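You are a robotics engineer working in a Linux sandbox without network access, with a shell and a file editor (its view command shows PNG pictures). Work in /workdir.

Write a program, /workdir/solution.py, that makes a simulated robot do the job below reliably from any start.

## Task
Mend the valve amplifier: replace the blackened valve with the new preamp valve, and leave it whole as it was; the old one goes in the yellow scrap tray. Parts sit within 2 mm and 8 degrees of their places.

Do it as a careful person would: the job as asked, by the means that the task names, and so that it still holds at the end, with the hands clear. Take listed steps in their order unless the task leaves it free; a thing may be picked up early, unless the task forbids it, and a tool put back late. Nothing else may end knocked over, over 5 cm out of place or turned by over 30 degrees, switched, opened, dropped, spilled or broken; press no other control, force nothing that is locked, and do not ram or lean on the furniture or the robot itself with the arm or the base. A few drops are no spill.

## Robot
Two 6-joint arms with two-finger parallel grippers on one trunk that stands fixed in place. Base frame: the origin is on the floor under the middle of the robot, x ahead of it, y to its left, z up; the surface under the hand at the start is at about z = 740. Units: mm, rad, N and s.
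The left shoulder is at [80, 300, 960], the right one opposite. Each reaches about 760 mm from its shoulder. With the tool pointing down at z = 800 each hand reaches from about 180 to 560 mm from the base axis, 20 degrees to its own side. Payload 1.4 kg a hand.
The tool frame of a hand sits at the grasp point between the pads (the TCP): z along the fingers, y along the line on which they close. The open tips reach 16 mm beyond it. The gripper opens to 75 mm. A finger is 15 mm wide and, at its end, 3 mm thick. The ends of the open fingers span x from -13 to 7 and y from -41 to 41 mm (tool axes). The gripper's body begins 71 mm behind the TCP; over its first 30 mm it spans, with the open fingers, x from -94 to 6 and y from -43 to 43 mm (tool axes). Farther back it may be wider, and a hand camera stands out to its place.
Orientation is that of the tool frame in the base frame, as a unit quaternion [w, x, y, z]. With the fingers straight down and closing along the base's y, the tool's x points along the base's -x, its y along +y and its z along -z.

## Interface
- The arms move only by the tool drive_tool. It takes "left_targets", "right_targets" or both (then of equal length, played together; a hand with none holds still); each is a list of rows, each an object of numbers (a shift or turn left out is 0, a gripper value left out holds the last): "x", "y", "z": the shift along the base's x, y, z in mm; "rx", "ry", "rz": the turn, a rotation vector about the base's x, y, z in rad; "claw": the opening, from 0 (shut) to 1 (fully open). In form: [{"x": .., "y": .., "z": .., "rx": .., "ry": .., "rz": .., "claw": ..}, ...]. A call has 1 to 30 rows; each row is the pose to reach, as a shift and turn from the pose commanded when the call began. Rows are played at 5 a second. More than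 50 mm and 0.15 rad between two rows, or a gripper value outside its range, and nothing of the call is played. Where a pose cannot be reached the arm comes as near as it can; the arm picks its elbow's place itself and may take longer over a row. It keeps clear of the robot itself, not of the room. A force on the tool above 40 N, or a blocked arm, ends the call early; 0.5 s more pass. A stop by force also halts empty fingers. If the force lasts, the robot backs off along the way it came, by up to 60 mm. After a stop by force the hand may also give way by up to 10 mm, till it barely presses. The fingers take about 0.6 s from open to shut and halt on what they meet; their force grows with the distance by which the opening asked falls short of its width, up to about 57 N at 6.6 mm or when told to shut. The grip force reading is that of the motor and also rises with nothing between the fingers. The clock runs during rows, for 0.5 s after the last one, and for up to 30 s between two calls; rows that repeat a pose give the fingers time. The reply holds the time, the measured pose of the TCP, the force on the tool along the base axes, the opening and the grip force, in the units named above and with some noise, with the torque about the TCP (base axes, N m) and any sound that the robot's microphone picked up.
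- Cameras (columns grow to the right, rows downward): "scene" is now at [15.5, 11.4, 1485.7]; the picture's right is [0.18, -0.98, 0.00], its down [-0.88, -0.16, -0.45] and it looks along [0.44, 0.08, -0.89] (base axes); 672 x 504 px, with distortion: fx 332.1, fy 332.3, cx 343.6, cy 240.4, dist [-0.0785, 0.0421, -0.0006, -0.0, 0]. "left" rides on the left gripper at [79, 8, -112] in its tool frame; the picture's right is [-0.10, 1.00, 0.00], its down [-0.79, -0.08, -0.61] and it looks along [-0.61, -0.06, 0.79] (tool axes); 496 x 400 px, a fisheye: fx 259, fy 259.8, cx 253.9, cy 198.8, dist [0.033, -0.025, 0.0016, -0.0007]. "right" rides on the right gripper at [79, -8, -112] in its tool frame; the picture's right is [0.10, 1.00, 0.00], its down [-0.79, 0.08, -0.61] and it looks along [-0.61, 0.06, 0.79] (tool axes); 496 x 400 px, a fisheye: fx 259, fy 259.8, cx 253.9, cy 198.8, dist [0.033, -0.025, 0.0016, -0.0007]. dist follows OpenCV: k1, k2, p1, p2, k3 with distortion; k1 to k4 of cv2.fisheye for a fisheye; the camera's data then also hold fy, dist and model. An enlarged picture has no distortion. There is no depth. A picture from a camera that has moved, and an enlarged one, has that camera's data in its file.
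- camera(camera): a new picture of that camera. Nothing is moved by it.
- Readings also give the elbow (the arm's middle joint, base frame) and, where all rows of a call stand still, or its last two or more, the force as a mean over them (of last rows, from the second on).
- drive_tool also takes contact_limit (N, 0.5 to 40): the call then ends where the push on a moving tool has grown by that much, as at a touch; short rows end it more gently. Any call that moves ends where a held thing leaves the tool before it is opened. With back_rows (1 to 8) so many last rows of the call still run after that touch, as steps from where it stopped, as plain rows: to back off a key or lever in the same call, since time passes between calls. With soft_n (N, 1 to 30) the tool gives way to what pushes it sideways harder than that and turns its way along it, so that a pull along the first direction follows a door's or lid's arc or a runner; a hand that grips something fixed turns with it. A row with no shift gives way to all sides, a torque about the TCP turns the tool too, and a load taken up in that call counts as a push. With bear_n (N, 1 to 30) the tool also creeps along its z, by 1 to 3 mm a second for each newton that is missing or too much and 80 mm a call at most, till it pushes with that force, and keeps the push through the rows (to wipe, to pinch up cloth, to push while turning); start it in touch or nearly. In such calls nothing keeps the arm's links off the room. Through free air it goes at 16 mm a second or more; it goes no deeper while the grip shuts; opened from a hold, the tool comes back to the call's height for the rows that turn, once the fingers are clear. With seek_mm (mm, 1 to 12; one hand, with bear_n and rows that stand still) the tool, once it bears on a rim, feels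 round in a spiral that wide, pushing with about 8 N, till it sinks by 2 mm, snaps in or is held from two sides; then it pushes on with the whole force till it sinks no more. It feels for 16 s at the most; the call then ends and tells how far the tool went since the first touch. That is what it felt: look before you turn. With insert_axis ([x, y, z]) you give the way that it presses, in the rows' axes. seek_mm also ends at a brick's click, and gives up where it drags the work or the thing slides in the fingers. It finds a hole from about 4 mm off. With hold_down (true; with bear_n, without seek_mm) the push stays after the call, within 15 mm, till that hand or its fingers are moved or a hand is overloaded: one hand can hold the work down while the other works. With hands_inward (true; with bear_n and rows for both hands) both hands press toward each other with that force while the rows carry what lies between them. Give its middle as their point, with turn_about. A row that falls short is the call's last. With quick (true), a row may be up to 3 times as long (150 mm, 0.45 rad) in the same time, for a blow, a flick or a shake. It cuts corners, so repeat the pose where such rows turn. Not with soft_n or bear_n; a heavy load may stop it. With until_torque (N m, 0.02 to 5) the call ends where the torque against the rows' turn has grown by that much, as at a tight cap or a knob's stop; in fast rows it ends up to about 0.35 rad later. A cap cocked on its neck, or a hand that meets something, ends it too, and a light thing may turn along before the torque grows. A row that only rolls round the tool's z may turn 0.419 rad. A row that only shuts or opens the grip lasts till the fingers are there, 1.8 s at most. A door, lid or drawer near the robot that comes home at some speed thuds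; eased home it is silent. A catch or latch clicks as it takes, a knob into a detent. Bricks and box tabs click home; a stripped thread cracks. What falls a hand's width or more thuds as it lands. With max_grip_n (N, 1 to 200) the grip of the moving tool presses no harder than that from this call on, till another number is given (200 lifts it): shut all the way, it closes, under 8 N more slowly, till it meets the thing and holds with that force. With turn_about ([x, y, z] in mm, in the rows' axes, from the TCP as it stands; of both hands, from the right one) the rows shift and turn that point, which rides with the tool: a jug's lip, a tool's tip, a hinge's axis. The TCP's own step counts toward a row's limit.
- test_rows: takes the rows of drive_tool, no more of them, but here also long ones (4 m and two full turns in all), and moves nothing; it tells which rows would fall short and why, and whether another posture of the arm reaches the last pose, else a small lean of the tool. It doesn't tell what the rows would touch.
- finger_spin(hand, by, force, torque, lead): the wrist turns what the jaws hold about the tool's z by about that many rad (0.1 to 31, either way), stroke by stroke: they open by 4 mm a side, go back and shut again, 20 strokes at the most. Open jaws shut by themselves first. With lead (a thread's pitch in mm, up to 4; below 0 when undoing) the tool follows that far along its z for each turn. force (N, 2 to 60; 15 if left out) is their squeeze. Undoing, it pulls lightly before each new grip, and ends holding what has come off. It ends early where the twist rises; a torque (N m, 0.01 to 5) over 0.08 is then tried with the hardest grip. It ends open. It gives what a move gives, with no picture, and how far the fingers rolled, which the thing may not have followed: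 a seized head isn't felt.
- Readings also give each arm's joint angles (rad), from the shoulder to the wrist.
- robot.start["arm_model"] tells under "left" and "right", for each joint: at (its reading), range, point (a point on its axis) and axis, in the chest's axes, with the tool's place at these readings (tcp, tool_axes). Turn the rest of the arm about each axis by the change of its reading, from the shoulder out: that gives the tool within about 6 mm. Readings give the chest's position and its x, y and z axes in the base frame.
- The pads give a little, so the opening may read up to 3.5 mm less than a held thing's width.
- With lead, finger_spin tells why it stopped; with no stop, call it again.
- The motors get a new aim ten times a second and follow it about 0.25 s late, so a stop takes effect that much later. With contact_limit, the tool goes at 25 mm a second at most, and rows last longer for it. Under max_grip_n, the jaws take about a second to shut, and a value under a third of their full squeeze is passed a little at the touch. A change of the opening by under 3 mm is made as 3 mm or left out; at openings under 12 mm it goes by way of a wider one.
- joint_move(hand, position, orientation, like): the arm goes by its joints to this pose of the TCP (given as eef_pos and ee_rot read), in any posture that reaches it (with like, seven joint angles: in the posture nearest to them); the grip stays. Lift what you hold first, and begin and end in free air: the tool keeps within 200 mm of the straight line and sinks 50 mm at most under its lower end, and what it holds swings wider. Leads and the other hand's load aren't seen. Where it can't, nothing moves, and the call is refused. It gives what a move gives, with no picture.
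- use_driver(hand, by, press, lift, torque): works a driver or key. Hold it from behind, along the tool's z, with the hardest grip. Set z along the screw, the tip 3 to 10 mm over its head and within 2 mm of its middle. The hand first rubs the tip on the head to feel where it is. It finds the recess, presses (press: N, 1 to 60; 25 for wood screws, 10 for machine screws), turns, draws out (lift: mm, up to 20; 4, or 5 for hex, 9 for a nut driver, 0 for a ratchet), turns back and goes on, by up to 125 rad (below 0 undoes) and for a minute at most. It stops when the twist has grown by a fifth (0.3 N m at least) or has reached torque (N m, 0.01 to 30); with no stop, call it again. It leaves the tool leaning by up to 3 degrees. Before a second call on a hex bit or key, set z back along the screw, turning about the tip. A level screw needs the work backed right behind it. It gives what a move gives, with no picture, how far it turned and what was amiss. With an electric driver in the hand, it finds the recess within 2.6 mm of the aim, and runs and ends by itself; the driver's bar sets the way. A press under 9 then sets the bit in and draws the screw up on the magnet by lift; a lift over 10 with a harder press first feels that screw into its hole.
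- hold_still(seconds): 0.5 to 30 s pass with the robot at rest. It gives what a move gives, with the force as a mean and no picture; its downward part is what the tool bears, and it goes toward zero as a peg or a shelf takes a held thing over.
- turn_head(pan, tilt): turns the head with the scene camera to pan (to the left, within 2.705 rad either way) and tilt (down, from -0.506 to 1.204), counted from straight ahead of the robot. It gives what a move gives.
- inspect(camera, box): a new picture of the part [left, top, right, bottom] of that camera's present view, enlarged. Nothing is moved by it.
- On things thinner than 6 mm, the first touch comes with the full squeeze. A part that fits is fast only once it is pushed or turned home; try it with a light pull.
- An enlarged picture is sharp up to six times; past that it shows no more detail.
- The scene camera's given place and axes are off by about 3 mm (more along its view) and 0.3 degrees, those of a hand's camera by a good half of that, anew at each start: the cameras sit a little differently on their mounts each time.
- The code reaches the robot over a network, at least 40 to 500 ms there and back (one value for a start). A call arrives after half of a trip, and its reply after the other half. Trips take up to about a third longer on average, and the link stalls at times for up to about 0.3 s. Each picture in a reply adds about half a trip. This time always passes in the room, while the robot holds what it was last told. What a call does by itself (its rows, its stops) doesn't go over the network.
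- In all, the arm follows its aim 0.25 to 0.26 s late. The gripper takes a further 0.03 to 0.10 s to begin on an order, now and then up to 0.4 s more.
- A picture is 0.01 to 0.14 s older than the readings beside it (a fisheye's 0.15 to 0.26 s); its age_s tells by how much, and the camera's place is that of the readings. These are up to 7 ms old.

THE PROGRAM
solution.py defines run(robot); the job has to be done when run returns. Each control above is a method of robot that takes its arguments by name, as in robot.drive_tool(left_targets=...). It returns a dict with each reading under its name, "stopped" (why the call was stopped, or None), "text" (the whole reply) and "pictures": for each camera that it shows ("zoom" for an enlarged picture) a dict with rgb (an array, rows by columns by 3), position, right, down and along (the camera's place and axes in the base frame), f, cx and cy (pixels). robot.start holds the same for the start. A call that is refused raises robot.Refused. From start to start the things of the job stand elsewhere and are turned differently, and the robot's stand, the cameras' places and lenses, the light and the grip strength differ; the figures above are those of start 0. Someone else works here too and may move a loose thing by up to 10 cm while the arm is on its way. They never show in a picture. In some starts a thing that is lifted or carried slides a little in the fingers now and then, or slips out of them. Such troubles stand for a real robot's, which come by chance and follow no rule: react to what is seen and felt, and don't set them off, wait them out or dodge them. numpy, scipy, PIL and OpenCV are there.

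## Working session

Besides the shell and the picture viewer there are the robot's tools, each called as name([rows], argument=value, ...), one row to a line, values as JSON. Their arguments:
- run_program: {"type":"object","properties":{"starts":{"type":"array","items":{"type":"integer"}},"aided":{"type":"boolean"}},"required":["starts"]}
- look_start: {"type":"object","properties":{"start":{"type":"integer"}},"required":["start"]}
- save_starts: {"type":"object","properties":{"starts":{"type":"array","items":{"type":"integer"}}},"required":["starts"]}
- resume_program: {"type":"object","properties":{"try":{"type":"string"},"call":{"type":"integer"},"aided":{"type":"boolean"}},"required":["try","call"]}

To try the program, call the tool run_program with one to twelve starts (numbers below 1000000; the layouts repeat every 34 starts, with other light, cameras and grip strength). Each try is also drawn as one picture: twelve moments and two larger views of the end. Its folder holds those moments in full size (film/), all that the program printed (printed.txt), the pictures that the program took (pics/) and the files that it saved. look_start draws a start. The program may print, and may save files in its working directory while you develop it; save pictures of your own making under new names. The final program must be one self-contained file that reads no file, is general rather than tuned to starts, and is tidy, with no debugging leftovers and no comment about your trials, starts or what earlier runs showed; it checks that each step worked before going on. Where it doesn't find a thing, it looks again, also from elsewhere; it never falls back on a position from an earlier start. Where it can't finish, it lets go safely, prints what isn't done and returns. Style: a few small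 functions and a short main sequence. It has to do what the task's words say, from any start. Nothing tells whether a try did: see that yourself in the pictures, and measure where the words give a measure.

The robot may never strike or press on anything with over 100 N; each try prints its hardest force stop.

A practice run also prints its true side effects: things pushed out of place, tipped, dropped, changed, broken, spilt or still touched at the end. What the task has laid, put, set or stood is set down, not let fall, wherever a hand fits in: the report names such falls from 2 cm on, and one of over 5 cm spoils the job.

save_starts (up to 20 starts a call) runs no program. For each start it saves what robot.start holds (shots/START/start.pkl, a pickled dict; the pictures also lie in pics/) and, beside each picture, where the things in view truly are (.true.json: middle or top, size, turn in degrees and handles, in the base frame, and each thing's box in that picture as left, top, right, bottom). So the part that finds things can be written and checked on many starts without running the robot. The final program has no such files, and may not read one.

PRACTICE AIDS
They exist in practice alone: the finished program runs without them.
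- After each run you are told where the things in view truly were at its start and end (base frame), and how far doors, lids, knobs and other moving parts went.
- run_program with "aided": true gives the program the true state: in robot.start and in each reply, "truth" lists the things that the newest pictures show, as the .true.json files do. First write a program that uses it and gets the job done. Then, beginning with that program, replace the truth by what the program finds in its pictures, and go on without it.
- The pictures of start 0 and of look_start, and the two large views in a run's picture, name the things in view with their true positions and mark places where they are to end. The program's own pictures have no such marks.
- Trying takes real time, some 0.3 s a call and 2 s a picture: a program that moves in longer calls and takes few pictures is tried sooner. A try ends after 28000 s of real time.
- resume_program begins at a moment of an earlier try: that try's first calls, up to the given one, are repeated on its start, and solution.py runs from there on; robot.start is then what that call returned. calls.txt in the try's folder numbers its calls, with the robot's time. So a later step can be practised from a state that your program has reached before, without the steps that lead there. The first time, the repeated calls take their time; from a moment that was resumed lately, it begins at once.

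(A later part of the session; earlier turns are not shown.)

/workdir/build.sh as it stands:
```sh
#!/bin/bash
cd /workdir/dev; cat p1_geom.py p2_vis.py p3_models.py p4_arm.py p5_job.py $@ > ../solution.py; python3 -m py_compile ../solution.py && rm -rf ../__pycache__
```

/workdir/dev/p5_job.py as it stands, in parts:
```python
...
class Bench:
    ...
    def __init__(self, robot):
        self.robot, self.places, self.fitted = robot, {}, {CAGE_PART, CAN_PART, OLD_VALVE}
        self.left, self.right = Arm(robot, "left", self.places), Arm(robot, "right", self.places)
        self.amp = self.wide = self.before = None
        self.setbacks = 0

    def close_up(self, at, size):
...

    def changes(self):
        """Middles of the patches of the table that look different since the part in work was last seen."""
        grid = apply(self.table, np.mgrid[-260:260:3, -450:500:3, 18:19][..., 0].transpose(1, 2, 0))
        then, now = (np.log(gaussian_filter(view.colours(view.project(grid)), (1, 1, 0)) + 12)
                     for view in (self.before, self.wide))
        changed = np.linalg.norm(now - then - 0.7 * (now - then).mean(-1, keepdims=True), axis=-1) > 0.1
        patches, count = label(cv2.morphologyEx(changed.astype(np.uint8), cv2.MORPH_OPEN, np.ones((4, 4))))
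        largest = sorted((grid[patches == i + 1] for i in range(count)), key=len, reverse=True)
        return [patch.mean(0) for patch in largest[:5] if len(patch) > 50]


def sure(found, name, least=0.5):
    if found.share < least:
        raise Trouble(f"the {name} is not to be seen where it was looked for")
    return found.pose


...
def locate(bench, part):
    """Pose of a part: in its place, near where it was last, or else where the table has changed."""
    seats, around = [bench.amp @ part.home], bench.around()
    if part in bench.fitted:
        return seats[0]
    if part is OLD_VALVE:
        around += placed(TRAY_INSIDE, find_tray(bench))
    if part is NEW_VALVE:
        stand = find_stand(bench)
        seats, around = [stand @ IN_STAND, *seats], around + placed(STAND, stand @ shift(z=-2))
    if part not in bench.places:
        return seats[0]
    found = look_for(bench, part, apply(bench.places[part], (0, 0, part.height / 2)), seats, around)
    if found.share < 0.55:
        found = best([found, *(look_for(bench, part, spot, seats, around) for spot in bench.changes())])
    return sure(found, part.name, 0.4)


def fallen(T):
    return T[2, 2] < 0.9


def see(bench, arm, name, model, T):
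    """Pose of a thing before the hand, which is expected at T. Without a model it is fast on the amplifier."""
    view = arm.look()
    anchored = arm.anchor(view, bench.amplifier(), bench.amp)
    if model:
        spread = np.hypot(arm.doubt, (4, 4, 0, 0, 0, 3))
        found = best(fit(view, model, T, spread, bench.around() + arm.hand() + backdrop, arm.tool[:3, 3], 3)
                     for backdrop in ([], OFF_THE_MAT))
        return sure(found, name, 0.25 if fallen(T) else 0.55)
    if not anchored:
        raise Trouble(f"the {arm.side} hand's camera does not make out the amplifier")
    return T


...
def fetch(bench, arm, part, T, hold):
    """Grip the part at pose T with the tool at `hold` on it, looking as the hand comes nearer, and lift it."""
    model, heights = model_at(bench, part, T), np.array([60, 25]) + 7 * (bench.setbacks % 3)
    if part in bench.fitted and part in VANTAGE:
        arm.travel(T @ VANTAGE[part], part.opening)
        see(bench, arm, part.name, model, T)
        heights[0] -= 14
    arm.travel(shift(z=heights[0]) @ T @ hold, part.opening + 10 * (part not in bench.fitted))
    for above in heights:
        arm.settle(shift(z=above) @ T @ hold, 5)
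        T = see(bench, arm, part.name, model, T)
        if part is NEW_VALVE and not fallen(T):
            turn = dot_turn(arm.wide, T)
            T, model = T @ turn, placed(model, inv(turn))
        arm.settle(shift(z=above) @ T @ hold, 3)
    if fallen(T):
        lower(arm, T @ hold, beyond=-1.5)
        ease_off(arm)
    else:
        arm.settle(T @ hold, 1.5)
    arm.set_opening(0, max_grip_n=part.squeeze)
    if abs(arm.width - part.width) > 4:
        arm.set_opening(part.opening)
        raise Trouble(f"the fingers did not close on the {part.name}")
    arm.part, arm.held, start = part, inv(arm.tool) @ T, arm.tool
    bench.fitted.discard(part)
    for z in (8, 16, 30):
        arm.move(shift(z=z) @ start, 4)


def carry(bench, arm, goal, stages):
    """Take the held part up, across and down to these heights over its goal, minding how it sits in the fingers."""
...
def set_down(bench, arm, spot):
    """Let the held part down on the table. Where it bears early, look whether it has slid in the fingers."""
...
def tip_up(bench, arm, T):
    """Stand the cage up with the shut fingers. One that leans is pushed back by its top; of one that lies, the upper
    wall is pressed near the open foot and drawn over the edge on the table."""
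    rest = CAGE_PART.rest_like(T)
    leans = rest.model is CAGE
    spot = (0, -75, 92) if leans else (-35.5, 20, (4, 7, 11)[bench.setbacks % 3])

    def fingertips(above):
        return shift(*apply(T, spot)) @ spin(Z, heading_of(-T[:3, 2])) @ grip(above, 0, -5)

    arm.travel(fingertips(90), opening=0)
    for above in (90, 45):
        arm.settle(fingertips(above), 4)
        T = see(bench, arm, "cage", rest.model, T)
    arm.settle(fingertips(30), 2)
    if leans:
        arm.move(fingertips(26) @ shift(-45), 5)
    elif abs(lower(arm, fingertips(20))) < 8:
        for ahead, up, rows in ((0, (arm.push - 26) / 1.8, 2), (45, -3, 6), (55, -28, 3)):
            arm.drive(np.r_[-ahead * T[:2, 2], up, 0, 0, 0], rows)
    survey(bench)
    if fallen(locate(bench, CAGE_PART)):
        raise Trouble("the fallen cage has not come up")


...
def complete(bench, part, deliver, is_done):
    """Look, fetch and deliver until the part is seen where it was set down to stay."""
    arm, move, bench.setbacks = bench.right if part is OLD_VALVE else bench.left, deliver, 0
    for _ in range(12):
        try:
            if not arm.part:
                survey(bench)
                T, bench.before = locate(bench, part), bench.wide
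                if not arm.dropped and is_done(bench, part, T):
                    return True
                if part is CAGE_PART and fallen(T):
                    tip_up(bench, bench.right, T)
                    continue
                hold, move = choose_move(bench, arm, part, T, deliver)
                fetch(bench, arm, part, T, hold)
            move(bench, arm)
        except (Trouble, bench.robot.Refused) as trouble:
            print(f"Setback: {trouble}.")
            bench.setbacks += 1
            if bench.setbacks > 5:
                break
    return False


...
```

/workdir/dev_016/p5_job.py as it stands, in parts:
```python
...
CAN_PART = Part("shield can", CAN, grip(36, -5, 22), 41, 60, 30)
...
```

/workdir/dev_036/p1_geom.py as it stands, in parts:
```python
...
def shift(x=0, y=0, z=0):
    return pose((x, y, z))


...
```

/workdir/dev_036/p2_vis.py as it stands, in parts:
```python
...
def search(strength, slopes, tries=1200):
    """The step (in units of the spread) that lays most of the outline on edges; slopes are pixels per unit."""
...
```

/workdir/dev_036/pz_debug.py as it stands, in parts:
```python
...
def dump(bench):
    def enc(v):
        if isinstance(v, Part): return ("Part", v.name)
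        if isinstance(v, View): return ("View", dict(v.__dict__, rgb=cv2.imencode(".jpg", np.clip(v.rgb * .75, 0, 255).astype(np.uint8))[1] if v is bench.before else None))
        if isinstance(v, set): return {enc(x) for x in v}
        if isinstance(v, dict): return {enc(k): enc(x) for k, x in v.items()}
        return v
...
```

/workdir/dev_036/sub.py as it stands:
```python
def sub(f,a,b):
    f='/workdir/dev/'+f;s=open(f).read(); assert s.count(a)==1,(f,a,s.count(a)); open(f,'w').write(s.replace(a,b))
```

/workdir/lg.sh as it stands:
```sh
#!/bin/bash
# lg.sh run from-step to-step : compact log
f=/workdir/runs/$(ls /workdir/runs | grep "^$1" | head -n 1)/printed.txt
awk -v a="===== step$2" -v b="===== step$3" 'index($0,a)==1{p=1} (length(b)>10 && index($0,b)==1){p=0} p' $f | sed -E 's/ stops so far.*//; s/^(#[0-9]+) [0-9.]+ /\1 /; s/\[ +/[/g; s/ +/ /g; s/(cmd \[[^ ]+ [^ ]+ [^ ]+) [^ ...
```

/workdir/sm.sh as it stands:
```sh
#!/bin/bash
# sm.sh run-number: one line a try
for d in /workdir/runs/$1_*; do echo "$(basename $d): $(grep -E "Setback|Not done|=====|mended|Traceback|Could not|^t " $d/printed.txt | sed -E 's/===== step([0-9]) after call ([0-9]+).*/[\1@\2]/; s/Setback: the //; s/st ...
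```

```bash
cd /workdir && ./lg.sh 040_start144 1 | head -n 30 | cut -c1-200; grep -h "best<see<tip_up" runs/03[3-9]*/printed.txt runs/040*/printed.txt | sed -E 's/.*share ([0-9.]+).*/\1/' | sort | tr '\n' ' '; cat dev/p2_vis.py
```

```text
===== step1 after call 51 cpu 23
--- survey step1 after call 51
 fit14 survey<survey [378.8 33.2 799.2 0. 0. 0.1] d [0. -0. 0.1 0. 0. -0. ] share 0.79 n 417
 fit15 best<look_for<locate [257.4 -137.3 764.3 -75.7 0.1 163.1] d [-1.5 0.1 4.3 0. -9.8 -0.3] share 0.77 n 188
#56 r move<travel<tip_up [187.1 -62.8 950.4] cmd [-82.9 358.8 -51.6] short [0.4 0.8 -0.4] F [-2.1 -2.9 -0.7] w 0.0 43.3
#57 r move<travel<tip_up [187.2 -62.7 916.1] cmd [0.4 0.8 -36.6] short [0.3 0.7 -2.3] F [-0.3 0.5 0.9] w 0.0 43.8
 fit16 anchor<see<tip_up [374. 31.6 804.9 1.7 1.8 -1.1] d [-4.9 -1.7 5.6 1.7 1.8 -1.2] share 0.57 n 197
 fit17 best<see<tip_up [258.3 -138.1 763.7 -76.9 0.5 162.4] d [0.8 -0.8 -0.6 -0.2 -0.9 -0.2] share 0.72 n 180
#59 r move<settle<tip_up [187. -63.3 865.3] cmd [-2.9 -0.8 -40.5] short [0.7 0.9 1.5] F [-2.2 -1.5 1. ] w 0.0 43.4
 fit18 anchor<see<tip_up [377.8 33.3 798.6 -0.1 0.4 0.1] d [-1. 0.1 -0.6 -0.1 0.4 0. ] share 0.50 n 148
 fit19 best<see<tip_up [258.3 -137.3 763.9 -75.5 0.5 163.2] d [0. 0.7 0.2 -0. 1. 0.1] share 0.49 n 104
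#61 r move<settle<tip_up [189.9 -60.3 853.3] cmd [1.1 1.8 -11.3] short [-1.3 -1.4 -0.1] F [-1.3 -0.2 2.5] w 0.0 43.7
#62 r move<tip_up [223.1 -62.5 849.8] cmd [43.5 -1.8 -8.1] short [10.3 0.4 -4.6] F [-3.7 -2.3 8. ] w 0.0 43.0
--- survey step1 after call 62
#63 r move<rise<travel<park<survey [232.9 -59.6 942.8] cmd [0. 0. 100.2] short [-9.8 -2.9 7.2] F [1.4 0.5 -1.2] w 0.0 43.3
#64 r move<travel<park<survey<survey [267.7 -420.1 1002.4] cmd [37.1 -360.4 57.2] short [2.3 0.1 -2.4] F [-2.8 1.5 -1.7] w 0.0 43.9
 truth cage [269, -141, 799] 0 0
 fit20 survey<survey<tip_up [378.8 33.3 799.3 0. 0. 0.1] d [-0.1 0. 0. 0. 0. -0. ] share 0.74 n 361
 fit21 best<look_for<locate<tip_up [276.8 -141.3 732.1 -2.5 -2.4 -1.1] d [0.1 -3.8 -5.2 -2.9 -2. 18.8] share 0.70 n 214
--- survey step1 after call 68
 fit22 survey<survey [378.8 33.3 799.3 0. 0. 0.1] d [-0. -0. 0. 0. 0. 0.] share 0.73 n 359
 fit23 best<look_for<locate [277. -141.5 731.7 -2.6 -2.5 -1.1] d [0.3 -4. -5.6 -3. -2. 18.8] share 0.70 n 214
#73 l move<travel<fetch [273.1 -134. 950. ] cmd [2.8 -558.8 -49.5] short [-0.9 -2.4 0.] F [-2.5 4.1 -0.9] w 60.2 0.1
#74 l move<travel<fetch [272. -136.6 905.7] cmd [-0.9 -2.4 -44.5] short [0.2 0.2 -0.2] F [-1.4 2. 0.9] w 60.2 0.1
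 fit24 anchor<see<fetch [378.8 33.3 799.3 0. 0. 0.1] d [0. 0. 0. 0. 0. 0.] share 0.00 n 0
 fit25 anchor<see<fetch [378.8 33.3 799.3 0. 0. 0.1] d [0. 0. 0. 0. 0. 0.] share 0.00 n 0
 fit26 anchor<see<fetch [378.8 33.3 799.3 0. 0. 0.1] d [0. 0. 0. 0. 0. 0.] share 0.00 n 0
 fit27 best<see<fetch [274.9 -139.2 738.9 -0.5 0.1 0.2] d [-2.1 2.3 7.3 2. 2.5 1.3] share 0.91 n 178
#76 l move<settle<fetch [276.1 -143. 914.8] cmd [3.1 -1.7 7.2] short [-1. 4.7 -1.9] F [-2.9 4.1 -0.7] w 60.2 0.1
#77 l move<settle<fetch [276. -137.8 913.1] cmd [-1. 4.7 -1.9] short [-0.9 -0.5 -0.2] F [-2.6 3.7 -1.1] w 60.2 0.0
0.10 0.10 0.11 0.12 0.13 0.15 0.28 0.49 0.65 0.68 0.71 0.71 0.71 0.71 0.71 0.72 0.72 0.73 0.73 0.74 0.74 0.74 0.75 0.75 0.75 0.76 0.76 0.77 0.77 0.77 0.80 0.80 0.80 0.80 0.81 0.81 0.81 0.82 0.82 0.82 0.83 0.83 0.84 0.85 0.85 0.85 0.87 0.87 0.88 0.89 

# ---------------------------------------------------------------- pictures and model fitting

class View:
    """A picture, colour-balanced on the green mat, with its camera model."""

    def __init__(self, picture, gain=None):
        rgb = picture["rgb"].astype(np.float32)
        if gain is None:
            r, g, b = rgb.reshape(-1, 3).T
            mat = (g > 1.08 * r) & (g > b) & (g > 45)
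            gain = COLOUR["mat"] / np.median(rgb.reshape(-1, 3)[mat], axis=0) if mat.sum() > 500 else np.ones(3)
        self.gain, self.rgb = gain, (rgb * gain).astype(np.float32)
        self.size = np.array(rgb.shape[1::-1])
        self.eye = np.array(picture["position"], float)
        self.axes = Rotation.from_matrix(np.transpose([picture[k] for k in ("right", "down", "along")])).as_matrix()
        self.f = np.array([picture["f"], picture.get("fy", picture["f"])])
        self.centre = np.array([picture["cx"], picture["cy"]])
        self.dist = np.array(picture.get("dist", np.zeros(5)), float)
        self.fisheye = picture.get("model") == "fisheye"

    def shift_by(self, T):
        self.eye, self.axes = apply(T, self.eye), T[:3, :3] @ self.axes

    def project(self, points):
        x, y, z = np.moveaxis((np.asarray(points, float) - self.eye) @ self.axes, -1, 0)
        k = self.dist
        if self.fisheye:
            r = np.hypot(x, y) + 1e-9
            angle = np.arctan2(r, z)
            scale = angle * np.polyval([*k[::-1], 1], angle ** 2) / r
            return np.stack([x * scale, y * scale], -1) * self.f + self.centre
        x, y = x / np.maximum(z, 1), y / np.maximum(z, 1)
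        r = x * x + y * y
        scale = np.polyval([k[4], k[1], k[0], 1], r) + 2 * k[2] * y + 2 * k[3] * x
        return np.stack([x * scale + k[3] * r, y * scale + k[2] * r], -1) * self.f + self.centre

    def inside(self, pixels, margin=3):
        return ((pixels > margin) & (pixels < self.size - 1 - margin)).all(-1)

    def colours(self, pixels):
        return np.stack([map_coordinates(self.rgb[..., c], [pixels[..., 1], pixels[..., 0]], order=1, mode="nearest")
                         for c in range(3)], -1)


class Solid(namedtuple("Solid", "frame half colour circular rounding traced")):
    """A box or cylinder of a model. One that is not traced only hides or backs the others."""

    def distance(self, eye, rays, shrink):
        """How far along each ray the solid begins (inf for a miss)."""
        eye, rays = apply(inv(self.frame), eye), rays @ self.frame[:3, :3]
        half = np.maximum(self.half - shrink, 0.01)
        with np.errstate(all="ignore"):
            a, b = (-half - eye) / rays, (half - eye) / rays
            near, far = np.minimum(a, b).max(-1), np.maximum(a, b).min(-1)
            if self.circular:
                flat = (rays[:, :2] ** 2).sum(-1)
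                mid = -rays[:, :2] @ eye[:2] / flat
                chord = np.sqrt(mid ** 2 - (eye[:2] @ eye[:2] - half[0] ** 2) / flat)
                near, far = np.maximum(near, mid - chord), np.minimum(far, mid + chord)
            return np.where((near <= far) & (near > 0), near, np.inf)

    def outline(self, eye, spacing):
        """Points of the outline as seen from the eye, with the directions along it and out of it."""
        half, turn = np.maximum(self.half - self.rounding, 0.01), self.frame[:3, :3]

        def line(middle, axis, reach):
            count = int(2 * reach / spacing)
            return middle + np.outer((np.arange(count) - (count - 1) / 2) * spacing, axis), np.tile(axis, (count, 1))

        if self.circular:
            angles = np.linspace(0, 2 * np.pi, max(16, int(2 * np.pi * self.half[0] / spacing)), endpoint=False)
            radial = np.stack([np.cos(angles), np.sin(angles), 0 * angles], -1)
            lines = [(half[0] * radial + end * half[2] * Z, np.cross(Z, radial)) for end in (-1, 1)]
            toward = apply(inv(self.frame), eye) * (1, 1, 0)
            angle = np.arccos(half[0] / max(half[0], np.linalg.norm(toward)))
            lines += [line(apply(pose(turn=side * angle * Z), unit(toward) * half[0]), Z, half[2]) for side in (-1, 1)]
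        else:
            lines = [line((a * u + b * v) * half, w, w @ half - 1)
                     for u, v, w in ((X, Y, Z), (Y, Z, X), (Z, X, Y)) for a in (-1, 1) for b in (-1, 1)]
        spokes, along = (np.vstack(part) @ turn.T for part in zip(*lines))
        points = spokes + self.frame[:3, 3]
        out = unit(np.cross(along, points - eye))
        out *= np.sign((out * spokes).sum(-1))[:, None]
        keep = np.isinf(self.distance(eye, unit(points + 0.005 * out - eye), self.rounding))
        return (points + self.rounding * out)[keep], along[keep], out[keep]


def box(xs, ys, zs, colour, rounding=0.0, traced=True, circular=False):
    spans = np.array([xs, ys, zs], float)
    return Solid(pose(spans.mean(1)), np.ptp(spans, axis=1) / 2, COLOUR[colour], circular, rounding, traced)


def cylinder(x, y, radius, zs, colour, **options):
    return box((x - radius, x + radius), (y - radius, y + radius), zs, colour, circular=True, **options)


def placed(model, T, **changes):
    return [solid._replace(frame=T @ solid.frame, **changes) for solid in model]


Edges = namedtuple("Edges", "points pixels normals inner outer")
Fit = namedtuple("Fit", "pose share count")


def visible_edges(view, model, T, around, spacing):
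    """The model's outline points that lie in view, with the colours expected on their two sides."""
    eye, model = apply(inv(T), view.eye), model + placed(around, inv(T), traced=False)
    traced = [i for i, solid in enumerate(model) if solid.traced]
    outlines = [model[i].outline(eye, spacing) for i in traced]
    owner = np.repeat(traced, [len(o[0]) for o in outlines])
    points, along, out = (np.vstack(part) for part in zip(*outlines))
    depth = np.linalg.norm(points - eye, axis=1)
    margin = out * depth[:, None] * 1.5 / view.f[0]
    inside, outside = (np.array([solid.distance(eye, unit(points + side * margin - eye), 0.3 * solid.rounding)
                                 for solid in model]) for side in (-1, 1))
    inside[owner, np.arange(len(owner))] = outside[owner, np.arange(len(owner))] = np.inf
    palette = np.array([solid.colour for solid in model])
    inner = palette[owner]
    outer = np.where(np.isinf(outside.min(0))[:, None], COLOUR["mat"], palette[outside.argmin(0)])
    points, along, out = apply(T, points), along @ T[:3, :3].T, out @ T[:3, :3].T
    pixels = view.project(points)
    normals = unit(view.project(points + 0.1 * along) - pixels)[:, ::-1] * (1, -1)
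    normals *= np.sign(((view.project(points + 0.1 * out) - pixels) * normals).sum(1))[:, None]
    outer = np.where(np.isnan(outer), view.colours(pixels + 10 * normals), outer)
    keep = np.minimum(inside.min(0), outside.min(0)) > depth * (1 - 5 / view.f[0])
    keep &= (np.abs(inner - outer).max(1) > 12) & view.inside(pixels) & ((points - view.eye) @ view.axes[:, 2] > 10)
    return Edges(*(part[keep] for part in (points, pixels, normals, inner, outer)))


def edge_strength(view, edges, offsets, span):
    """How much the picture looks like each edge's colour step, at these offsets along its normal (1 = fully)."""
    inner, outer = edges.inner, edges.outer
    shading = 0.1 * (inner[:, :, None] * inner[:, None] + outer[:, :, None] * outer[:, None]) + 150 * np.eye(3)
    channel = np.linalg.solve(shading, (outer - inner)[..., None])[..., 0]
    channel /= (channel * (outer - inner)).sum(1, keepdims=True)
    pixels = edges.pixels[:, None] + edges.normals[:, None] * offsets[:, None]
    tangent = edges.normals[:, None, ::-1] * (1, -1)
    rgb = np.mean([view.colours(pixels + k * tangent) for k in (-1, 0, 1)], 0)
    per_pixel = 1 / (offsets[1] - offsets[0])
    slope = gaussian_filter1d((rgb * channel[:, None]).sum(-1), per_pixel, order=1) * per_pixel
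    expected = (inner + outer).mean(1, keepdims=True) / 2
    light = (gaussian_filter1d(rgb.mean(-1), span * per_pixel) + 20) / (expected + 20)
    return 4 * slope / np.maximum(light, 0.3) * view.inside(pixels, 1)


def search(strength, slopes, tries=1200):
    """The step (in units of the spread) that lays most of the outline on edges; slopes are pixels per unit."""
    random, reach = np.random.default_rng(0), strength.shape[1] // 2
    mean, root = np.zeros(slopes.shape[1]), np.eye(slopes.shape[1])
    for _ in range(9):
        blur = max(0.6, 0.2 * np.median(np.linalg.norm(slopes @ root, axis=1)))
        score = gaussian_filter1d(maximum_filter1d(np.clip(strength - 0.1, 0, 0.5), 2 * int(blur) + 1), blur)
        steps = mean + random.standard_normal((tries, len(mean))) @ root.T
        columns = np.clip(np.rint(steps @ slopes.T + reach).astype(int), 0, 2 * reach)
        total = score[np.arange(len(score)), columns].mean(1) - 0.002 * (steps ** 2).sum(1)
        leaders = steps[np.argsort(-total)[:tries // 20]]
        mean = leaders.mean(0)
        root = np.linalg.cholesky(np.atleast_2d(np.cov(leaders.T)) + 0.1 * root @ root.T)
    return mean


def nearest_edges(view, edges, reach):
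    """Offset in pixels of the edge next to each outline point, and a weight for it."""
    offsets = np.arange(-reach - 3, reach + 3.1, 0.5)
    strength = edge_strength(view, edges, offsets, 20)
    peak = (strength * np.exp(-0.5 * (offsets / reach) ** 2))[:, 3:-3].argmax(1) + 3
    rows = np.arange(len(peak))
    for _ in range(2):
        peak += np.argmax([strength[rows, peak + k] for k in (-1, 0, 1)], 0) - 1
    a, b, c = (strength[rows, peak + k] for k in (-1, 0, 1))
    found = offsets[peak] + 0.25 * (c - a) / np.maximum(2 * b - a - c, 1e-6)
    return found, np.clip((b - 0.12) / 0.3, 0, 1) * (b >= np.maximum(a, c))


def fit(view, model, guess, spread, around=(), pivot=None, spacing=4.0):
    """Pose of the model in the picture, among the solids around it.

    Spread: how far the guess may be off, in mm and degrees about the pivot. The share of the outline that
    lies on edges is given for the direction in which it is least.
    """
    pivot = guess[:3, 3] if pivot is None else pivot
    basis = np.diag(spread) * [1, 1, 1, DEG, DEG, DEG]
    basis = basis[basis.any(1)]
    step = np.zeros(len(basis))
    for reach in (0, 5, 3, 2):
        T = moved(guess, step @ basis, pivot)
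        edges = visible_edges(view, model, T, around, spacing)
        if len(edges.points) < 12:
            return Fit(guess, 0.0, 0)
        nudges = [moved(guess, (step + 0.01 * e) @ basis, pivot) @ inv(T) for e in np.eye(len(basis))]
        slopes = np.transpose([((view.project(apply(N, edges.points)) - edges.pixels) * edges.normals).sum(1) / 0.01
                               for N in nudges])
        if not reach:
            wide = int(np.clip(2.5 * np.percentile(np.linalg.norm(slopes, axis=1), 80), 8, 120))
            step = search(edge_strength(view, edges, np.arange(-wide, wide + 1.0), 3), slopes)
            continue
        found, trust = nearest_edges(view, edges, reach)
        change = np.zeros(len(basis))
        for scale in np.geomspace(reach, 0.2 * reach + 0.3, 6):
            weight = trust / (1 + ((found - slopes @ change) / scale) ** 2) ** 2
            weighted = slopes.T * weight
            change = np.linalg.solve(weighted @ slopes + np.eye(len(basis)), weighted @ found - step)
        step = step + change
    tolerance = max(1.2, 0.4 * view.f[0] / np.linalg.norm(T[:3, 3] - view.eye))
    agrees = (trust > 0.2) & (np.abs(found - slopes @ change) < tolerance)
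    held, whole = (normals.T @ normals for normals in (edges.normals[agrees], edges.normals))
    share = np.linalg.eigvals(np.linalg.solve(whole + np.eye(2), held)).real.min()
    return Fit(moved(guess, step @ basis, pivot), share, agrees.sum())


def likeness(view, colour):
    """Picture of how nearly each pixel has this colour, whatever the shade."""
    def features(rgb):
        r, g, b = np.moveaxis(np.log(rgb + 12), -1, 0)
        return np.stack([(r - g) / 0.13, (g - b) / 0.15, (r + g + b) / 1.6], -1)

    def odds(rgb):
        return 1 / (1 + ((seen - features(rgb)) ** 2).sum(-1)) ** 2

    seen = features(cv2.GaussianBlur(view.rgb, (0, 0), 0.7))
    return odds(colour) / np.nansum([odds(c) for c in COLOUR.values()], 0)


def best(fits):
    return max(fits, key=lambda found: found.share * found.count, default=Fit(None, 0.0, 0))


def find(view, model, middle, reach, turns, spread=(5, 5, 2, 0, 0, 5), around=(), spacing=4.0, rest=np.eye(4)):
    """The best fit of the model, resting that way within reach (mm) of the middle, at any of these turns."""
    grid = np.mgrid[-reach:reach + 1:5, -reach:reach + 1:5, 0:1].reshape(3, -1).T
    maps = {colour: likeness(view, np.array(colour))
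            for colour in {tuple(solid.colour) for solid in model} | {tuple(COLOUR["mat"])}}
    fits = []
    for turn in turns:
        T = middle @ spin(Z, turn) @ rest
        score = np.zeros(len(grid))
        for point, _, normal, inner, outer in zip(*visible_edges(view, model, T, (), 2 * spacing)):
            at, width = view.project(point + grid), max(1.5, 3 * view.f[0] / np.linalg.norm(point - view.eye))
            score += np.sqrt(np.prod([map_coordinates(maps[tuple(colour)], (at + side * normal).T[::-1], order=0)
                                      for colour, side in ((inner, -width), (outer, width))], 0))
        step = grid[score.argmax()]
        fits.append(fit(view, model, pose(step) @ T, spread, around, middle[:3, 3] + step, spacing))
    return best(fits)
```

```bash
cd /workdir && python3 - <<'E'
exec(open('dev/sub.py').read())
sub('p5_job.py','def see(bench, arm, name, model, T):','def see(bench, arm, name, model, T, least=0.55):')
sub('p5_job.py','        return sure(found, name, 0.25 if fallen(T) else 0.55)','        return sure(found, name, least)')
sub('p5_job.py','''        T = see(bench, arm, part.name, model, T)
        if part is NEW''','''        T = see(bench, arm, part.name, model, T, 0.25 if fallen(T) else 0.55)
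        if part is NEW''')
sub('p5_job.py','T = see(bench, arm, "cage", rest.model, T)','T = see(bench, arm, "cage", rest.model, T, 0.4)')
E
./build.sh pz_debug.py; grep -n "see(" dev/p5_job.py; rm -rf dev_041; cp -r dev dev_041; df -h /workdir | tail -1
```

```text
121:def see(bench, arm, name, model, T, least=0.55):
186:        see(bench, arm, part.name, model, T)
191:        T = see(bench, arm, part.name, model, T, 0.25 if fallen(T) else 0.55)
321:        T = see(bench, arm, "cage", rest.model, T, 0.4)
371:    middle = shift(*see(bench, arm, "scrap tray", TRAY, tray)[:3, 3]) @ spin(Z, 10)
/dev/vda        252G  8.7G   73G  11% /
```

run_program(starts=[170,171,172,173,174,175,176,177,178,179,180,181], aided=true)

```text
start 170: the program ran to its end; ended at 462 s after 301 calls; force stops 0; side effects: none; picture: runs/041_start170/film.png
truly, at the start (base frame, mm): valve cage middle [427.0, 30.0, 861.0], turned -90.0 degrees; preamp valve middle [483.0, 269.0, 784.0], turned -90.0 degrees; power valve middle [427.0, 30.0, 833.0], turned -90.0 degrees; rectifier valve middle [427.0, -40.0, 829.0], turned -90.0 degrees; shield can middle [427.0, 100.0, 835.0], turned -90.0 degrees; yellow scrap tray top [492.0, -245.0, 744.0], turned -86.0 degrees; valve stand middle [483.0, 269.0, 752.0], turned -90.0 degrees; yellow scrap tray middle [492.0, -245.0, 755.0], turned -86.0 degrees; valve amplifier middle [450.0, 30.0, 800.0], turned -90.0 degrees; leaflet middle [729.0, 22.0, 873.0], turned -74.0 degrees
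truly, at the end (base frame, mm): valve cage middle [427.0, 30.0, 861.0], turned -90.0 degrees; power valve middle [427.0, 30.0, 833.0], turned -90.0 degrees; rectifier valve middle [427.0, -40.0, 829.0], turned -90.0 degrees; shield can middle [427.0, 100.0, 835.0], turned -90.0 degrees; blackened valve middle [499.0, -239.0, 760.0], turned -80.0 degrees; yellow scrap tray top [492.0, -245.0, 744.0], turned -86.0 degrees; valve stand middle [483.0, 269.0, 752.0], turned -90.0 degrees; yellow scrap tray middle [492.0, -245.0, 755.0], turned -86.0 degrees

start 171: the program ran to its end; ended at 432 s after 290 calls; force stops 0; side effects: none; picture: runs/041_start171/film.png
truly, at the start (base frame, mm): valve cage middle [377.0, 80.0, 861.0], turned -90.0 degrees; preamp valve middle [430.0, 327.0, 784.0], turned -87.0 degrees; power valve middle [377.0, 80.0, 833.0], turned -90.0 degrees; rectifier valve middle [377.0, 10.0, 829.0], turned -90.0 degrees; shield can middle [377.0, 150.0, 835.0], turned -90.0 degrees; yellow scrap tray top [440.0, -190.0, 744.0], turned -90.0 degrees; valve stand middle [430.0, 327.0, 752.0], turned -87.0 degrees; yellow scrap tray middle [440.0, -190.0, 755.0], turned -90.0 degrees; valve amplifier middle [400.0, 80.0, 800.0], turned -90.0 degrees; leaflet middle [679.0, -17.0, 873.0], turned -109.0 degrees
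truly, at the end (base frame, mm): valve cage middle [377.0, 80.0, 861.0], turned -90.0 degrees; power valve middle [377.0, 80.0, 833.0], turned -90.0 degrees; rectifier valve middle [377.0, 10.0, 829.0], turned -90.0 degrees; shield can middle [377.0, 150.0, 835.0], turned -91.0 degrees; blackened valve middle [438.0, -187.0, 760.0], turned -80.0 degrees; yellow scrap tray top [440.0, -190.0, 744.0], turned -90.0 degrees; valve stand middle [431.0, 326.0, 752.0], turned -87.0 degrees; yellow scrap tray middle [440.0, -190.0, 755.0], turned -90.0 degrees; valve amplifier middle [400.0, 80.0, 800.0], turned -90.0 degrees

start 172: the program ran to its end; ended at 424 s after 283 calls; force stops 0; side effects: none; picture: runs/041_start172/film.png
truly, at the start (base frame, mm): valve cage middle [477.0, 30.0, 861.0], turned -90.0 degrees; preamp valve middle [528.0, 276.0, 784.0], turned -94.0 degrees; power valve middle [477.0, 30.0, 833.0], turned -90.0 degrees; rectifier valve middle [477.0, -40.0, 829.0], turned -90.0 degrees; shield can middle [477.0, 100.0, 835.0], turned -90.0 degrees; yellow scrap tray top [561.0, -259.0, 744.0], turned -61.0 degrees; valve stand middle [528.0, 276.0, 752.0], turned -94.0 degrees; yellow scrap tray middle [561.0, -259.0, 755.0], turned -61.0 degrees; valve amplifier middle [500.0, 30.0, 800.0], turned -90.0 degrees
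truly, at the end (base frame, mm): valve cage middle [477.0, 29.0, 861.0], turned -90.0 degrees; power valve middle [477.0, 30.0, 833.0], turned -90.0 degrees; rectifier valve middle [477.0, -40.0, 829.0], turned -90.0 degrees; shield can middle [477.0, 100.0, 835.0], turned -89.0 degrees; blackened valve middle [563.0, -237.0, 760.0], turned -71.0 degrees; yellow scrap tray top [561.0, -259.0, 744.0], turned -61.0 degrees; valve stand middle [528.0, 277.0, 752.0], turned -94.0 degrees; yellow scrap tray middle [561.0, -259.0, 755.0], turned -61.0 degrees

start 173: the program ran to its end; ended at 455 s after 289 calls; force stops 0; side effects: none; picture: runs/041_start173/film.png
truly, at the start (base frame, mm): valve cage middle [377.0, 30.0, 861.0], turned -90.0 degrees; preamp valve middle [430.0, 260.0, 784.0], turned -90.0 degrees; power valve middle [377.0, 30.0, 833.0], turned -90.0 degrees; rectifier valve middle [377.0, -40.0, 829.0], turned -90.0 degrees; shield can middle [377.0, 100.0, 835.0], turned -90.0 degrees; yellow scrap tray top [446.0, -227.0, 744.0], turned -105.0 degrees; valve stand middle [430.0, 260.0, 752.0], turned -90.0 degrees; yellow scrap tray middle [446.0, -227.0, 755.0], turned -105.0 degrees; valve amplifier middle [400.0, 30.0, 800.0], turned -90.0 degrees; leaflet middle [679.0, 27.0, 873.0], turned -104.0 degrees
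truly, at the end (base frame, mm): valve cage middle [377.0, 30.0, 861.0], turned -90.0 degrees; power valve middle [377.0, 30.0, 833.0], turned -90.0 degrees; rectifier valve middle [377.0, -40.0, 829.0], turned -90.0 degrees; shield can middle [377.0, 100.0, 835.0], turned -89.0 degrees; blackened valve middle [446.0, -228.0, 760.0], turned -81.0 degrees; yellow scrap tray top [446.0, -227.0, 744.0], turned -105.0 degrees; valve stand middle [430.0, 260.0, 752.0], turned -90.0 degrees; yellow scrap tray middle [446.0, -227.0, 755.0], turned -105.0 degrees

start 174: the program ran to its end; ended at 578 s after 286 calls; force stops 0; side effects: none; picture: runs/041_start174/film.png
truly, at the start (base frame, mm): valve cage middle [477.0, 80.0, 861.0], turned -90.0 degrees; preamp valve middle [529.0, 319.0, 784.0], turned -86.0 degrees; power valve middle [477.0, 80.0, 833.0], turned -90.0 degrees; rectifier valve middle [477.0, 10.0, 829.0], turned -90.0 degrees; shield can middle [477.0, 150.0, 835.0], turned -90.0 degrees; yellow scrap tray top [540.0, -190.0, 744.0], turned -90.0 degrees; valve stand middle [529.0, 319.0, 752.0], turned -86.0 degrees; yellow scrap tray middle [540.0, -190.0, 755.0], turned -90.0 degrees; valve amplifier middle [500.0, 80.0, 800.0], turned -90.0 degrees; leaflet middle [759.0, -25.0, 873.0], turned -76.0 degrees
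truly, at the end (base frame, mm): valve cage middle [477.0, 80.0, 861.0], turned -90.0 degrees; power valve middle [477.0, 80.0, 833.0], turned -90.0 degrees; rectifier valve middle [477.0, 10.0, 829.0], turned -90.0 degrees; shield can middle [477.0, 150.0, 835.0], turned -90.0 degrees; blackened valve middle [540.0, -187.0, 760.0], turned -79.0 degrees; yellow scrap tray top [540.0, -190.0, 744.0], turned -90.0 degrees; valve stand middle [529.0, 319.0, 752.0], turned -86.0 degrees; yellow scrap tray middle [540.0, -190.0, 755.0], turned -90.0 degrees

start 175: the program ran to its end; ended at 478 s after 310 calls; force stops 0; side effects: none; picture: runs/041_start175/film.png
truly, at the start (base frame, mm): valve cage middle [427.0, 80.0, 861.0], turned -90.0 degrees; preamp valve middle [477.0, 309.0, 784.0], turned -57.0 degrees; power valve middle [427.0, 80.0, 833.0], turned -90.0 degrees; rectifier valve middle [427.0, 10.0, 829.0], turned -90.0 degrees; shield can middle [427.0, 150.0, 835.0], turned -90.0 degrees; yellow scrap tray top [487.0, -216.0, 744.0], turned -80.0 degrees; valve stand middle [477.0, 309.0, 752.0], turned -57.0 degrees; yellow scrap tray middle [487.0, -216.0, 755.0], turned -80.0 degrees; valve amplifier middle [450.0, 80.0, 800.0], turned -90.0 degrees; leaflet middle [706.0, 43.0, 873.0], turned -79.0 degrees
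truly, at the end (base frame, mm): valve cage middle [427.0, 79.0, 861.0], turned -90.0 degrees; power valve middle [427.0, 80.0, 833.0], turned -90.0 degrees; rectifier valve middle [427.0, 10.0, 829.0], turned -90.0 degrees; shield can middle [427.0, 150.0, 835.0], turned -90.0 degrees; blackened valve middle [485.0, -216.0, 760.0], turned -79.0 degrees; yellow scrap tray top [487.0, -216.0, 744.0], turned -80.0 degrees; valve stand middle [477.0, 309.0, 752.0], turned -57.0 degrees; yellow scrap tray middle [487.0, -216.0, 755.0], turned -80.0 degrees

start 176: the program ran to its end; ended at 458 s after 292 calls; force stops 0; side effects: none; picture: runs/041_start176/film.png
truly, at the start (base frame, mm): valve cage middle [377.0, -20.0, 861.0], turned -90.0 degrees; preamp valve middle [423.0, 214.0, 784.0], turned -85.0 degrees; power valve middle [377.0, -20.0, 833.0], turned -90.0 degrees; rectifier valve middle [377.0, -90.0, 829.0], turned -90.0 degrees; shield can middle [377.0, 50.0, 835.0], turned -90.0 degrees; yellow scrap tray top [440.0, -287.0, 744.0], turned -97.0 degrees; yellow scrap tray middle [440.0, -287.0, 755.0], turned -97.0 degrees; valve stand middle [423.0, 214.0, 752.0], turned -85.0 degrees; valve amplifier middle [400.0, -20.0, 800.0], turned -90.0 degrees; leaflet middle [648.0, -113.0, 873.0], turned -98.0 degrees
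truly, at the end (base frame, mm): valve cage middle [377.0, -21.0, 861.0], turned -90.0 degrees; power valve middle [377.0, -20.0, 833.0], turned -90.0 degrees; rectifier valve middle [377.0, -90.0, 829.0], turned -90.0 degrees; shield can middle [377.0, 50.0, 835.0], turned -90.0 degrees; blackened valve middle [447.0, -294.0, 759.0], turned -74.0 degrees; yellow scrap tray top [440.0, -287.0, 744.0], turned -97.0 degrees; yellow scrap tray middle [440.0, -287.0, 755.0], turned -97.0 degrees; valve stand middle [424.0, 214.0, 752.0], turned -85.0 degrees

start 177: the program ran to its end; ended at 460 s after 277 calls; force stops 0; side effects: none; picture: runs/041_start177/film.png
truly, at the start (base frame, mm): valve cage middle [427.0, 80.0, 861.0], turned -90.0 degrees; preamp valve middle [480.0, 310.0, 784.0], turned -90.0 degrees; power valve middle [427.0, 80.0, 833.0], turned -90.0 degrees; rectifier valve middle [427.0, 10.0, 829.0], turned -90.0 degrees; shield can middle [427.0, 150.0, 835.0], turned -90.0 degrees; yellow scrap tray top [511.0, -185.0, 744.0], turned -92.0 degrees; valve stand middle [480.0, 310.0, 752.0], turned -90.0 degrees; yellow scrap tray middle [511.0, -185.0, 755.0], turned -92.0 degrees; valve amplifier middle [450.0, 80.0, 800.0], turned -90.0 degrees; leaflet middle [717.0, 93.0, 873.0], turned -96.0 degrees
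truly, at the end (base frame, mm): valve cage middle [427.0, 80.0, 861.0], turned -90.0 degrees; power valve middle [427.0, 80.0, 833.0], turned -90.0 degrees; rectifier valve middle [427.0, 10.0, 829.0], turned -90.0 degrees; shield can middle [427.0, 150.0, 835.0], turned -90.0 degrees; blackened valve middle [513.0, -179.0, 760.0], turned -77.0 degrees; yellow scrap tray top [511.0, -185.0, 744.0], turned -92.0 degrees; valve stand middle [480.0, 310.0, 752.0], turned -90.0 degrees; yellow scrap tray middle [511.0, -185.0, 755.0], turned -92.0 degrees

start 178: the program ran to its end; ended at 510 s after 283 calls; force stops 0; side effects: none; picture: runs/041_start178/film.png
truly, at the start (base frame, mm): valve cage middle [377.0, 30.0, 861.0], turned -90.0 degrees; preamp valve middle [425.0, 276.0, 784.0], turned -96.0 degrees; power valve middle [377.0, 30.0, 833.0], turned -90.0 degrees; shield can middle [377.0, 100.0, 835.0], turned -90.0 degrees; yellow scrap tray top [442.0, -253.0, 744.0], turned -93.0 degrees; valve stand middle [425.0, 276.0, 752.0], turned -96.0 degrees; yellow scrap tray middle [442.0, -253.0, 755.0], turned -93.0 degrees; valve amplifier middle [400.0, 30.0, 800.0], turned -90.0 degrees; leaflet middle [667.0, 29.0, 873.0], turned -80.0 degrees
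truly, at the end (base frame, mm): valve cage middle [377.0, 31.0, 861.0], turned -90.0 degrees; power valve middle [377.0, 30.0, 833.0], turned -90.0 degrees; rectifier valve middle [377.0, -40.0, 829.0], turned -90.0 degrees; shield can middle [377.0, 100.0, 835.0], turned -91.0 degrees; blackened valve middle [447.0, -246.0, 760.0], turned -79.0 degrees; yellow scrap tray top [442.0, -253.0, 744.0], turned -93.0 degrees; valve stand middle [425.0, 276.0, 752.0], turned -96.0 degrees; yellow scrap tray middle [442.0, -253.0, 755.0], turned -93.0 degrees

start 179: the program ran to its end; ended at 477 s after 281 calls; force stops 0; side effects: none; picture: runs/041_start179/film.png
truly, at the start (base frame, mm): valve cage middle [427.0, -20.0, 861.0], turned -90.0 degrees; preamp valve middle [480.0, 210.0, 784.0], turned -90.0 degrees; power valve middle [427.0, -20.0, 833.0], turned -90.0 degrees; rectifier valve middle [427.0, -90.0, 829.0], turned -90.0 degrees; shield can middle [427.0, 50.0, 835.0], turned -90.0 degrees; yellow scrap tray top [484.0, -270.0, 744.0], turned -75.0 degrees; yellow scrap tray middle [484.0, -270.0, 755.0], turned -75.0 degrees; valve stand middle [480.0, 210.0, 752.0], turned -90.0 degrees; valve amplifier middle [450.0, -20.0, 800.0], turned -90.0 degrees; leaflet middle [736.0, -40.0, 873.0], turned -78.0 degrees
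truly, at the end (base frame, mm): valve cage middle [427.0, -21.0, 861.0], turned -90.0 degrees; power valve middle [427.0, -20.0, 833.0], turned -90.0 degrees; rectifier valve middle [427.0, -90.0, 829.0], turned -90.0 degrees; shield can middle [427.0, 50.0, 835.0], turned -89.0 degrees; blackened valve middle [484.0, -268.0, 760.0], turned -81.0 degrees; yellow scrap tray top [484.0, -270.0, 744.0], turned -75.0 degrees; yellow scrap tray middle [484.0, -270.0, 755.0], turned -75.0 degrees; valve stand middle [480.0, 210.0, 752.0], turned -90.0 degrees

start 180: the program ran to its end; ended at 426 s after 282 calls; force stops 0; side effects: none; picture: runs/041_start180/film.png
truly, at the start (base frame, mm): valve cage middle [427.0, 30.0, 861.0], turned -90.0 degrees; preamp valve middle [474.0, 288.0, 784.0], turned -84.0 degrees; power valve middle [427.0, 30.0, 833.0], turned -90.0 degrees; rectifier valve middle [427.0, -40.0, 829.0], turned -90.0 degrees; shield can middle [427.0, 100.0, 835.0], turned -90.0 degrees; yellow scrap tray top [484.0, -222.0, 744.0], turned -97.0 degrees; valve stand middle [474.0, 288.0, 752.0], turned -84.0 degrees; yellow scrap tray middle [484.0, -222.0, 755.0], turned -97.0 degrees; valve amplifier middle [450.0, 30.0, 800.0], turned -90.0 degrees; leaflet middle [696.0, -60.0, 873.0], turned -81.0 degrees
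truly, at the end (base frame, mm): valve cage middle [427.0, 30.0, 861.0], turned -90.0 degrees; power valve middle [427.0, 30.0, 833.0], turned -90.0 degrees; rectifier valve middle [427.0, -40.0, 829.0], turned -90.0 degrees; shield can middle [427.0, 100.0, 835.0], turned -91.0 degrees; blackened valve middle [487.0, -221.0, 760.0], turned -81.0 degrees; yellow scrap tray top [484.0, -222.0, 744.0], turned -97.0 degrees; valve stand middle [474.0, 288.0, 752.0], turned -84.0 degrees; yellow scrap tray middle [484.0, -222.0, 755.0], turned -97.0 degrees

start 181: the program ran to its end; ended at 494 s after 294 calls; force stops 0; side effects: none; picture: runs/041_start181/film.png
truly, at the start (base frame, mm): valve cage middle [477.0, 80.0, 861.0], turned -90.0 degrees; preamp valve middle [524.0, 309.0, 784.0], turned -86.0 degrees; power valve middle [477.0, 80.0, 833.0], turned -90.0 degrees; rectifier valve middle [477.0, 10.0, 829.0], turned -90.0 degrees; shield can middle [477.0, 150.0, 835.0], turned -90.0 degrees; yellow scrap tray top [570.0, -213.0, 744.0], turned -106.0 degrees; valve stand middle [524.0, 309.0, 752.0], turned -86.0 degrees; yellow scrap tray middle [570.0, -213.0, 755.0], turned -106.0 degrees; valve amplifier middle [500.0, 80.0, 800.0], turned -90.0 degrees; leaflet middle [740.0, 139.0, 873.0], turned -98.0 degrees
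truly, at the end (base frame, mm): valve cage middle [477.0, 79.0, 861.0], turned -90.0 degrees; power valve middle [477.0, 80.0, 833.0], turned -90.0 degrees; rectifier valve middle [477.0, 10.0, 829.0], turned -90.0 degrees; shield can middle [477.0, 150.0, 835.0], turned -90.0 degrees; blackened valve middle [570.0, -208.0, 759.0], turned -78.0 degrees; yellow scrap tray top [570.0, -213.0, 744.0], turned -106.0 degrees; valve stand middle [524.0, 309.0, 752.0], turned -86.0 degrees; yellow scrap tray middle [570.0, -213.0, 755.0], turned -106.0 degrees
```

```bash
cd /workdir; ./sm.sh 041; for d in runs/041_*; do echo "$d snaps $(grep -c 'heard: snap' $d/printed.txt) pops $(grep -c 'heard: pop' $d/printed.txt) other: $(grep -o 'heard: [a-z, ]*' $d/printed.txt | grep -v -E 'snap|pop' | tr '\n' ';') | $(grep truth $d/printed.txt | grep -o 'preamp \[[^;]*' | tail -1)"; done; (python3 -m pyflakes --version; python3 -m flake8 --version; python3 -m pylint --version) 2>&1 | head
```

```text
041_start170: [0@0] [1@56] [2@102] [3@136] [4@186] [5@245] cage is not to be seen where it was looked for. The amplifier is mended. t None cpu 70 
041_start171: [0@0] [1@48] [2@89] [3@127] [4@174] shield can is not to be seen where it was looked for. [5@239] The amplifier is mended. t None cpu 65 
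041_start172: [0@0] [1@51] [2@91] [3@131] [4@179] [5@238] The amplifier is mended. t None cpu 56 
041_start173: [0@0] [1@45] [2@88] [3@127] [4@172] shield can is not to be seen where it was looked for. [5@241] The amplifier is mended. t None cpu 80 
041_start174: [0@0] [1@48] [2@87] [3@123] [4@171] [5@231] cage is not to be seen where it was looked for. The amplifier is mended. t None cpu 71 
041_start175: [0@0] [1@44] [2@84] [3@124] [4@169] [5@226] cage is not to be seen where it was looked for. The amplifier is mended. t None cpu 79 
041_start176: [0@0] [1@51] [2@98] [3@137] [4@183] [5@240] The amplifier is mended. t None cpu 57 
041_start177: [0@0] [1@48] [2@88] [3@127] [4@175] [5@231] The amplifier is mended. t None cpu 58 
041_start178: [0@0] [1@46] [2@90] [3@125] [4@173] [5@239] The amplifier is mended. t None cpu 57 
041_start179: [0@0] [1@50] [2@89] [3@128] [4@177] [5@237] The amplifier is mended. t None cpu 57 
041_start180: [0@0] [1@48] [2@91] [3@126] [4@178] [5@237] The amplifier is mended. t None cpu 57 
041_start181: [0@0] [1@53] [2@92] [3@132] [4@183] [5@246] The amplifier is mended. t None cpu 64 
runs/041_start170 snaps 2 pops 2 other:  | preamp [427, 100, 824] 1 0
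runs/041_start171 snaps 2 pops 2 other:  | preamp [377, 150, 824] 0 0
runs/041_start172 snaps 2 pops 2 other:  | preamp [477, 100, 824] 1 0
runs/041_start173 snaps 2 pops 2 other:  | preamp [377, 100, 824] 0 0
runs/041_start174 snaps 2 pops 2 other:  | preamp [477, 150, 824] 0 0
runs/041_start175 snaps 2 pops 2 other:  | preamp [427, 150, 824] 0 0
runs/041_start176 snaps 2 pops 2 other:  | preamp [377, 50, 824] 0 0
runs/041_start177 snaps 2 pops 2 other:  | preamp [427, 150, 824] 0 0
runs/041_start178 snaps 2 pops 2 other:  | preamp [377, 100, 824] 0 0
runs/041_start179 snaps 2 pops 2 other:  | preamp [427, 50, 824] 1 0
runs/041_start180 snaps 2 pops 2 other:  | preamp [427, 100, 824] 0 0
runs/041_start181 snaps 2 pops 2 other:  | preamp [477, 150, 824] 1 0
python3.13: No module named pyflakes
python3.13: No module named flake8
python3.13: No module named pylint
```

```bash
cd /workdir && python3 - <<'E'
import glob,re,numpy as np
# when does the can / cage / tray / stand move while nobody holds it?
from collections import Counter
c=Counter()
for f in sorted(glob.glob('runs/0*/printed.txt')):
    n=int(f.split('/')[1][:3])
    if n not in (22,23,24,25,35,36,41): continue
    step=-1; last={}; sv=0
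    for l in open(f):
        if l.startswith('====='): step=int(re.search(r'step(\d)',l).group(1)); sv=0
        if l.startswith('--- survey'): sv+=1
        if 'truth' in l[:14]:
            for name,p in re.findall(r'(\w+) \[([-\d, ]+)\]',l):
                p=np.array(eval('['+p+']'),float)
                if name in last and np.linalg.norm(p-last[name])>25 and abs(p[2]-last[name][2])<3 and p[2]<805:
                    c[(name,step,sv)]+=1
                last[name]=p
print(sorted(c.items()))
E
```

```text
[(('cage', 5, 1), 5), (('shield', 4, 1), 12)]
```

```bash
cd /workdir && python3 - <<'E'
exec(open('dev/sub.py').read())
sub('p5_job.py','''        self.amp = self.wide = self.before = None
        self.setbacks = 0
''','''        self.amp = self.wide = None
        self.last_views, self.setbacks = {}, 0
''')
sub('p5_job.py','''    def changes(self):
        """Middles of the patches of the table that look different since the part in work was last seen."""''','''    def changes(self, part):
        """Middles of the patches of the table that look different since the part was last seen."""''')
sub('p5_job.py','for view in (self.before, self.wide))','for view in (self.last_views[part], self.wide))')
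sub('p5_job.py','bench.changes())','bench.changes(part))')
sub('p5_job.py','T, bench.before = locate(bench, part), bench.wide','T, bench.last_views[part] = locate(bench, part), bench.wide')
sub('pz_debug.py','if v is bench.before else None','if False else None')
E
cat > dev/t_moved.py <<'E'

# ---- practice only: the can is moved behind the program's back while another step is in work
_complete2 = complete
def complete(bench, part, deliver, is_done):
    ok = _complete2(bench, part, deliver, is_done)
    if part is CAN_PART and deliver is put_aside and ok:
        believed, arm = bench.places[part], bench.left
        T = locate(bench, part)
        fetch(bench, arm, part, T, part.grip)
        k = int(abs(bench.amp[0, 3] + bench.amp[1, 3]) // 50) % 3
        spot = bench.table @ shift(*((-30, 85), (-20, -85), (-70, 55))[k]) @ part.aside
        carry(bench, arm, spot, (70, 24)); set_down(bench, arm, spot)
        bench.places[part] = believed
    return ok
E
./build.sh pz_debug.py t_moved.py; awk 'length>120' dev/p[1-5]*.py
```

```text
(no output)
```

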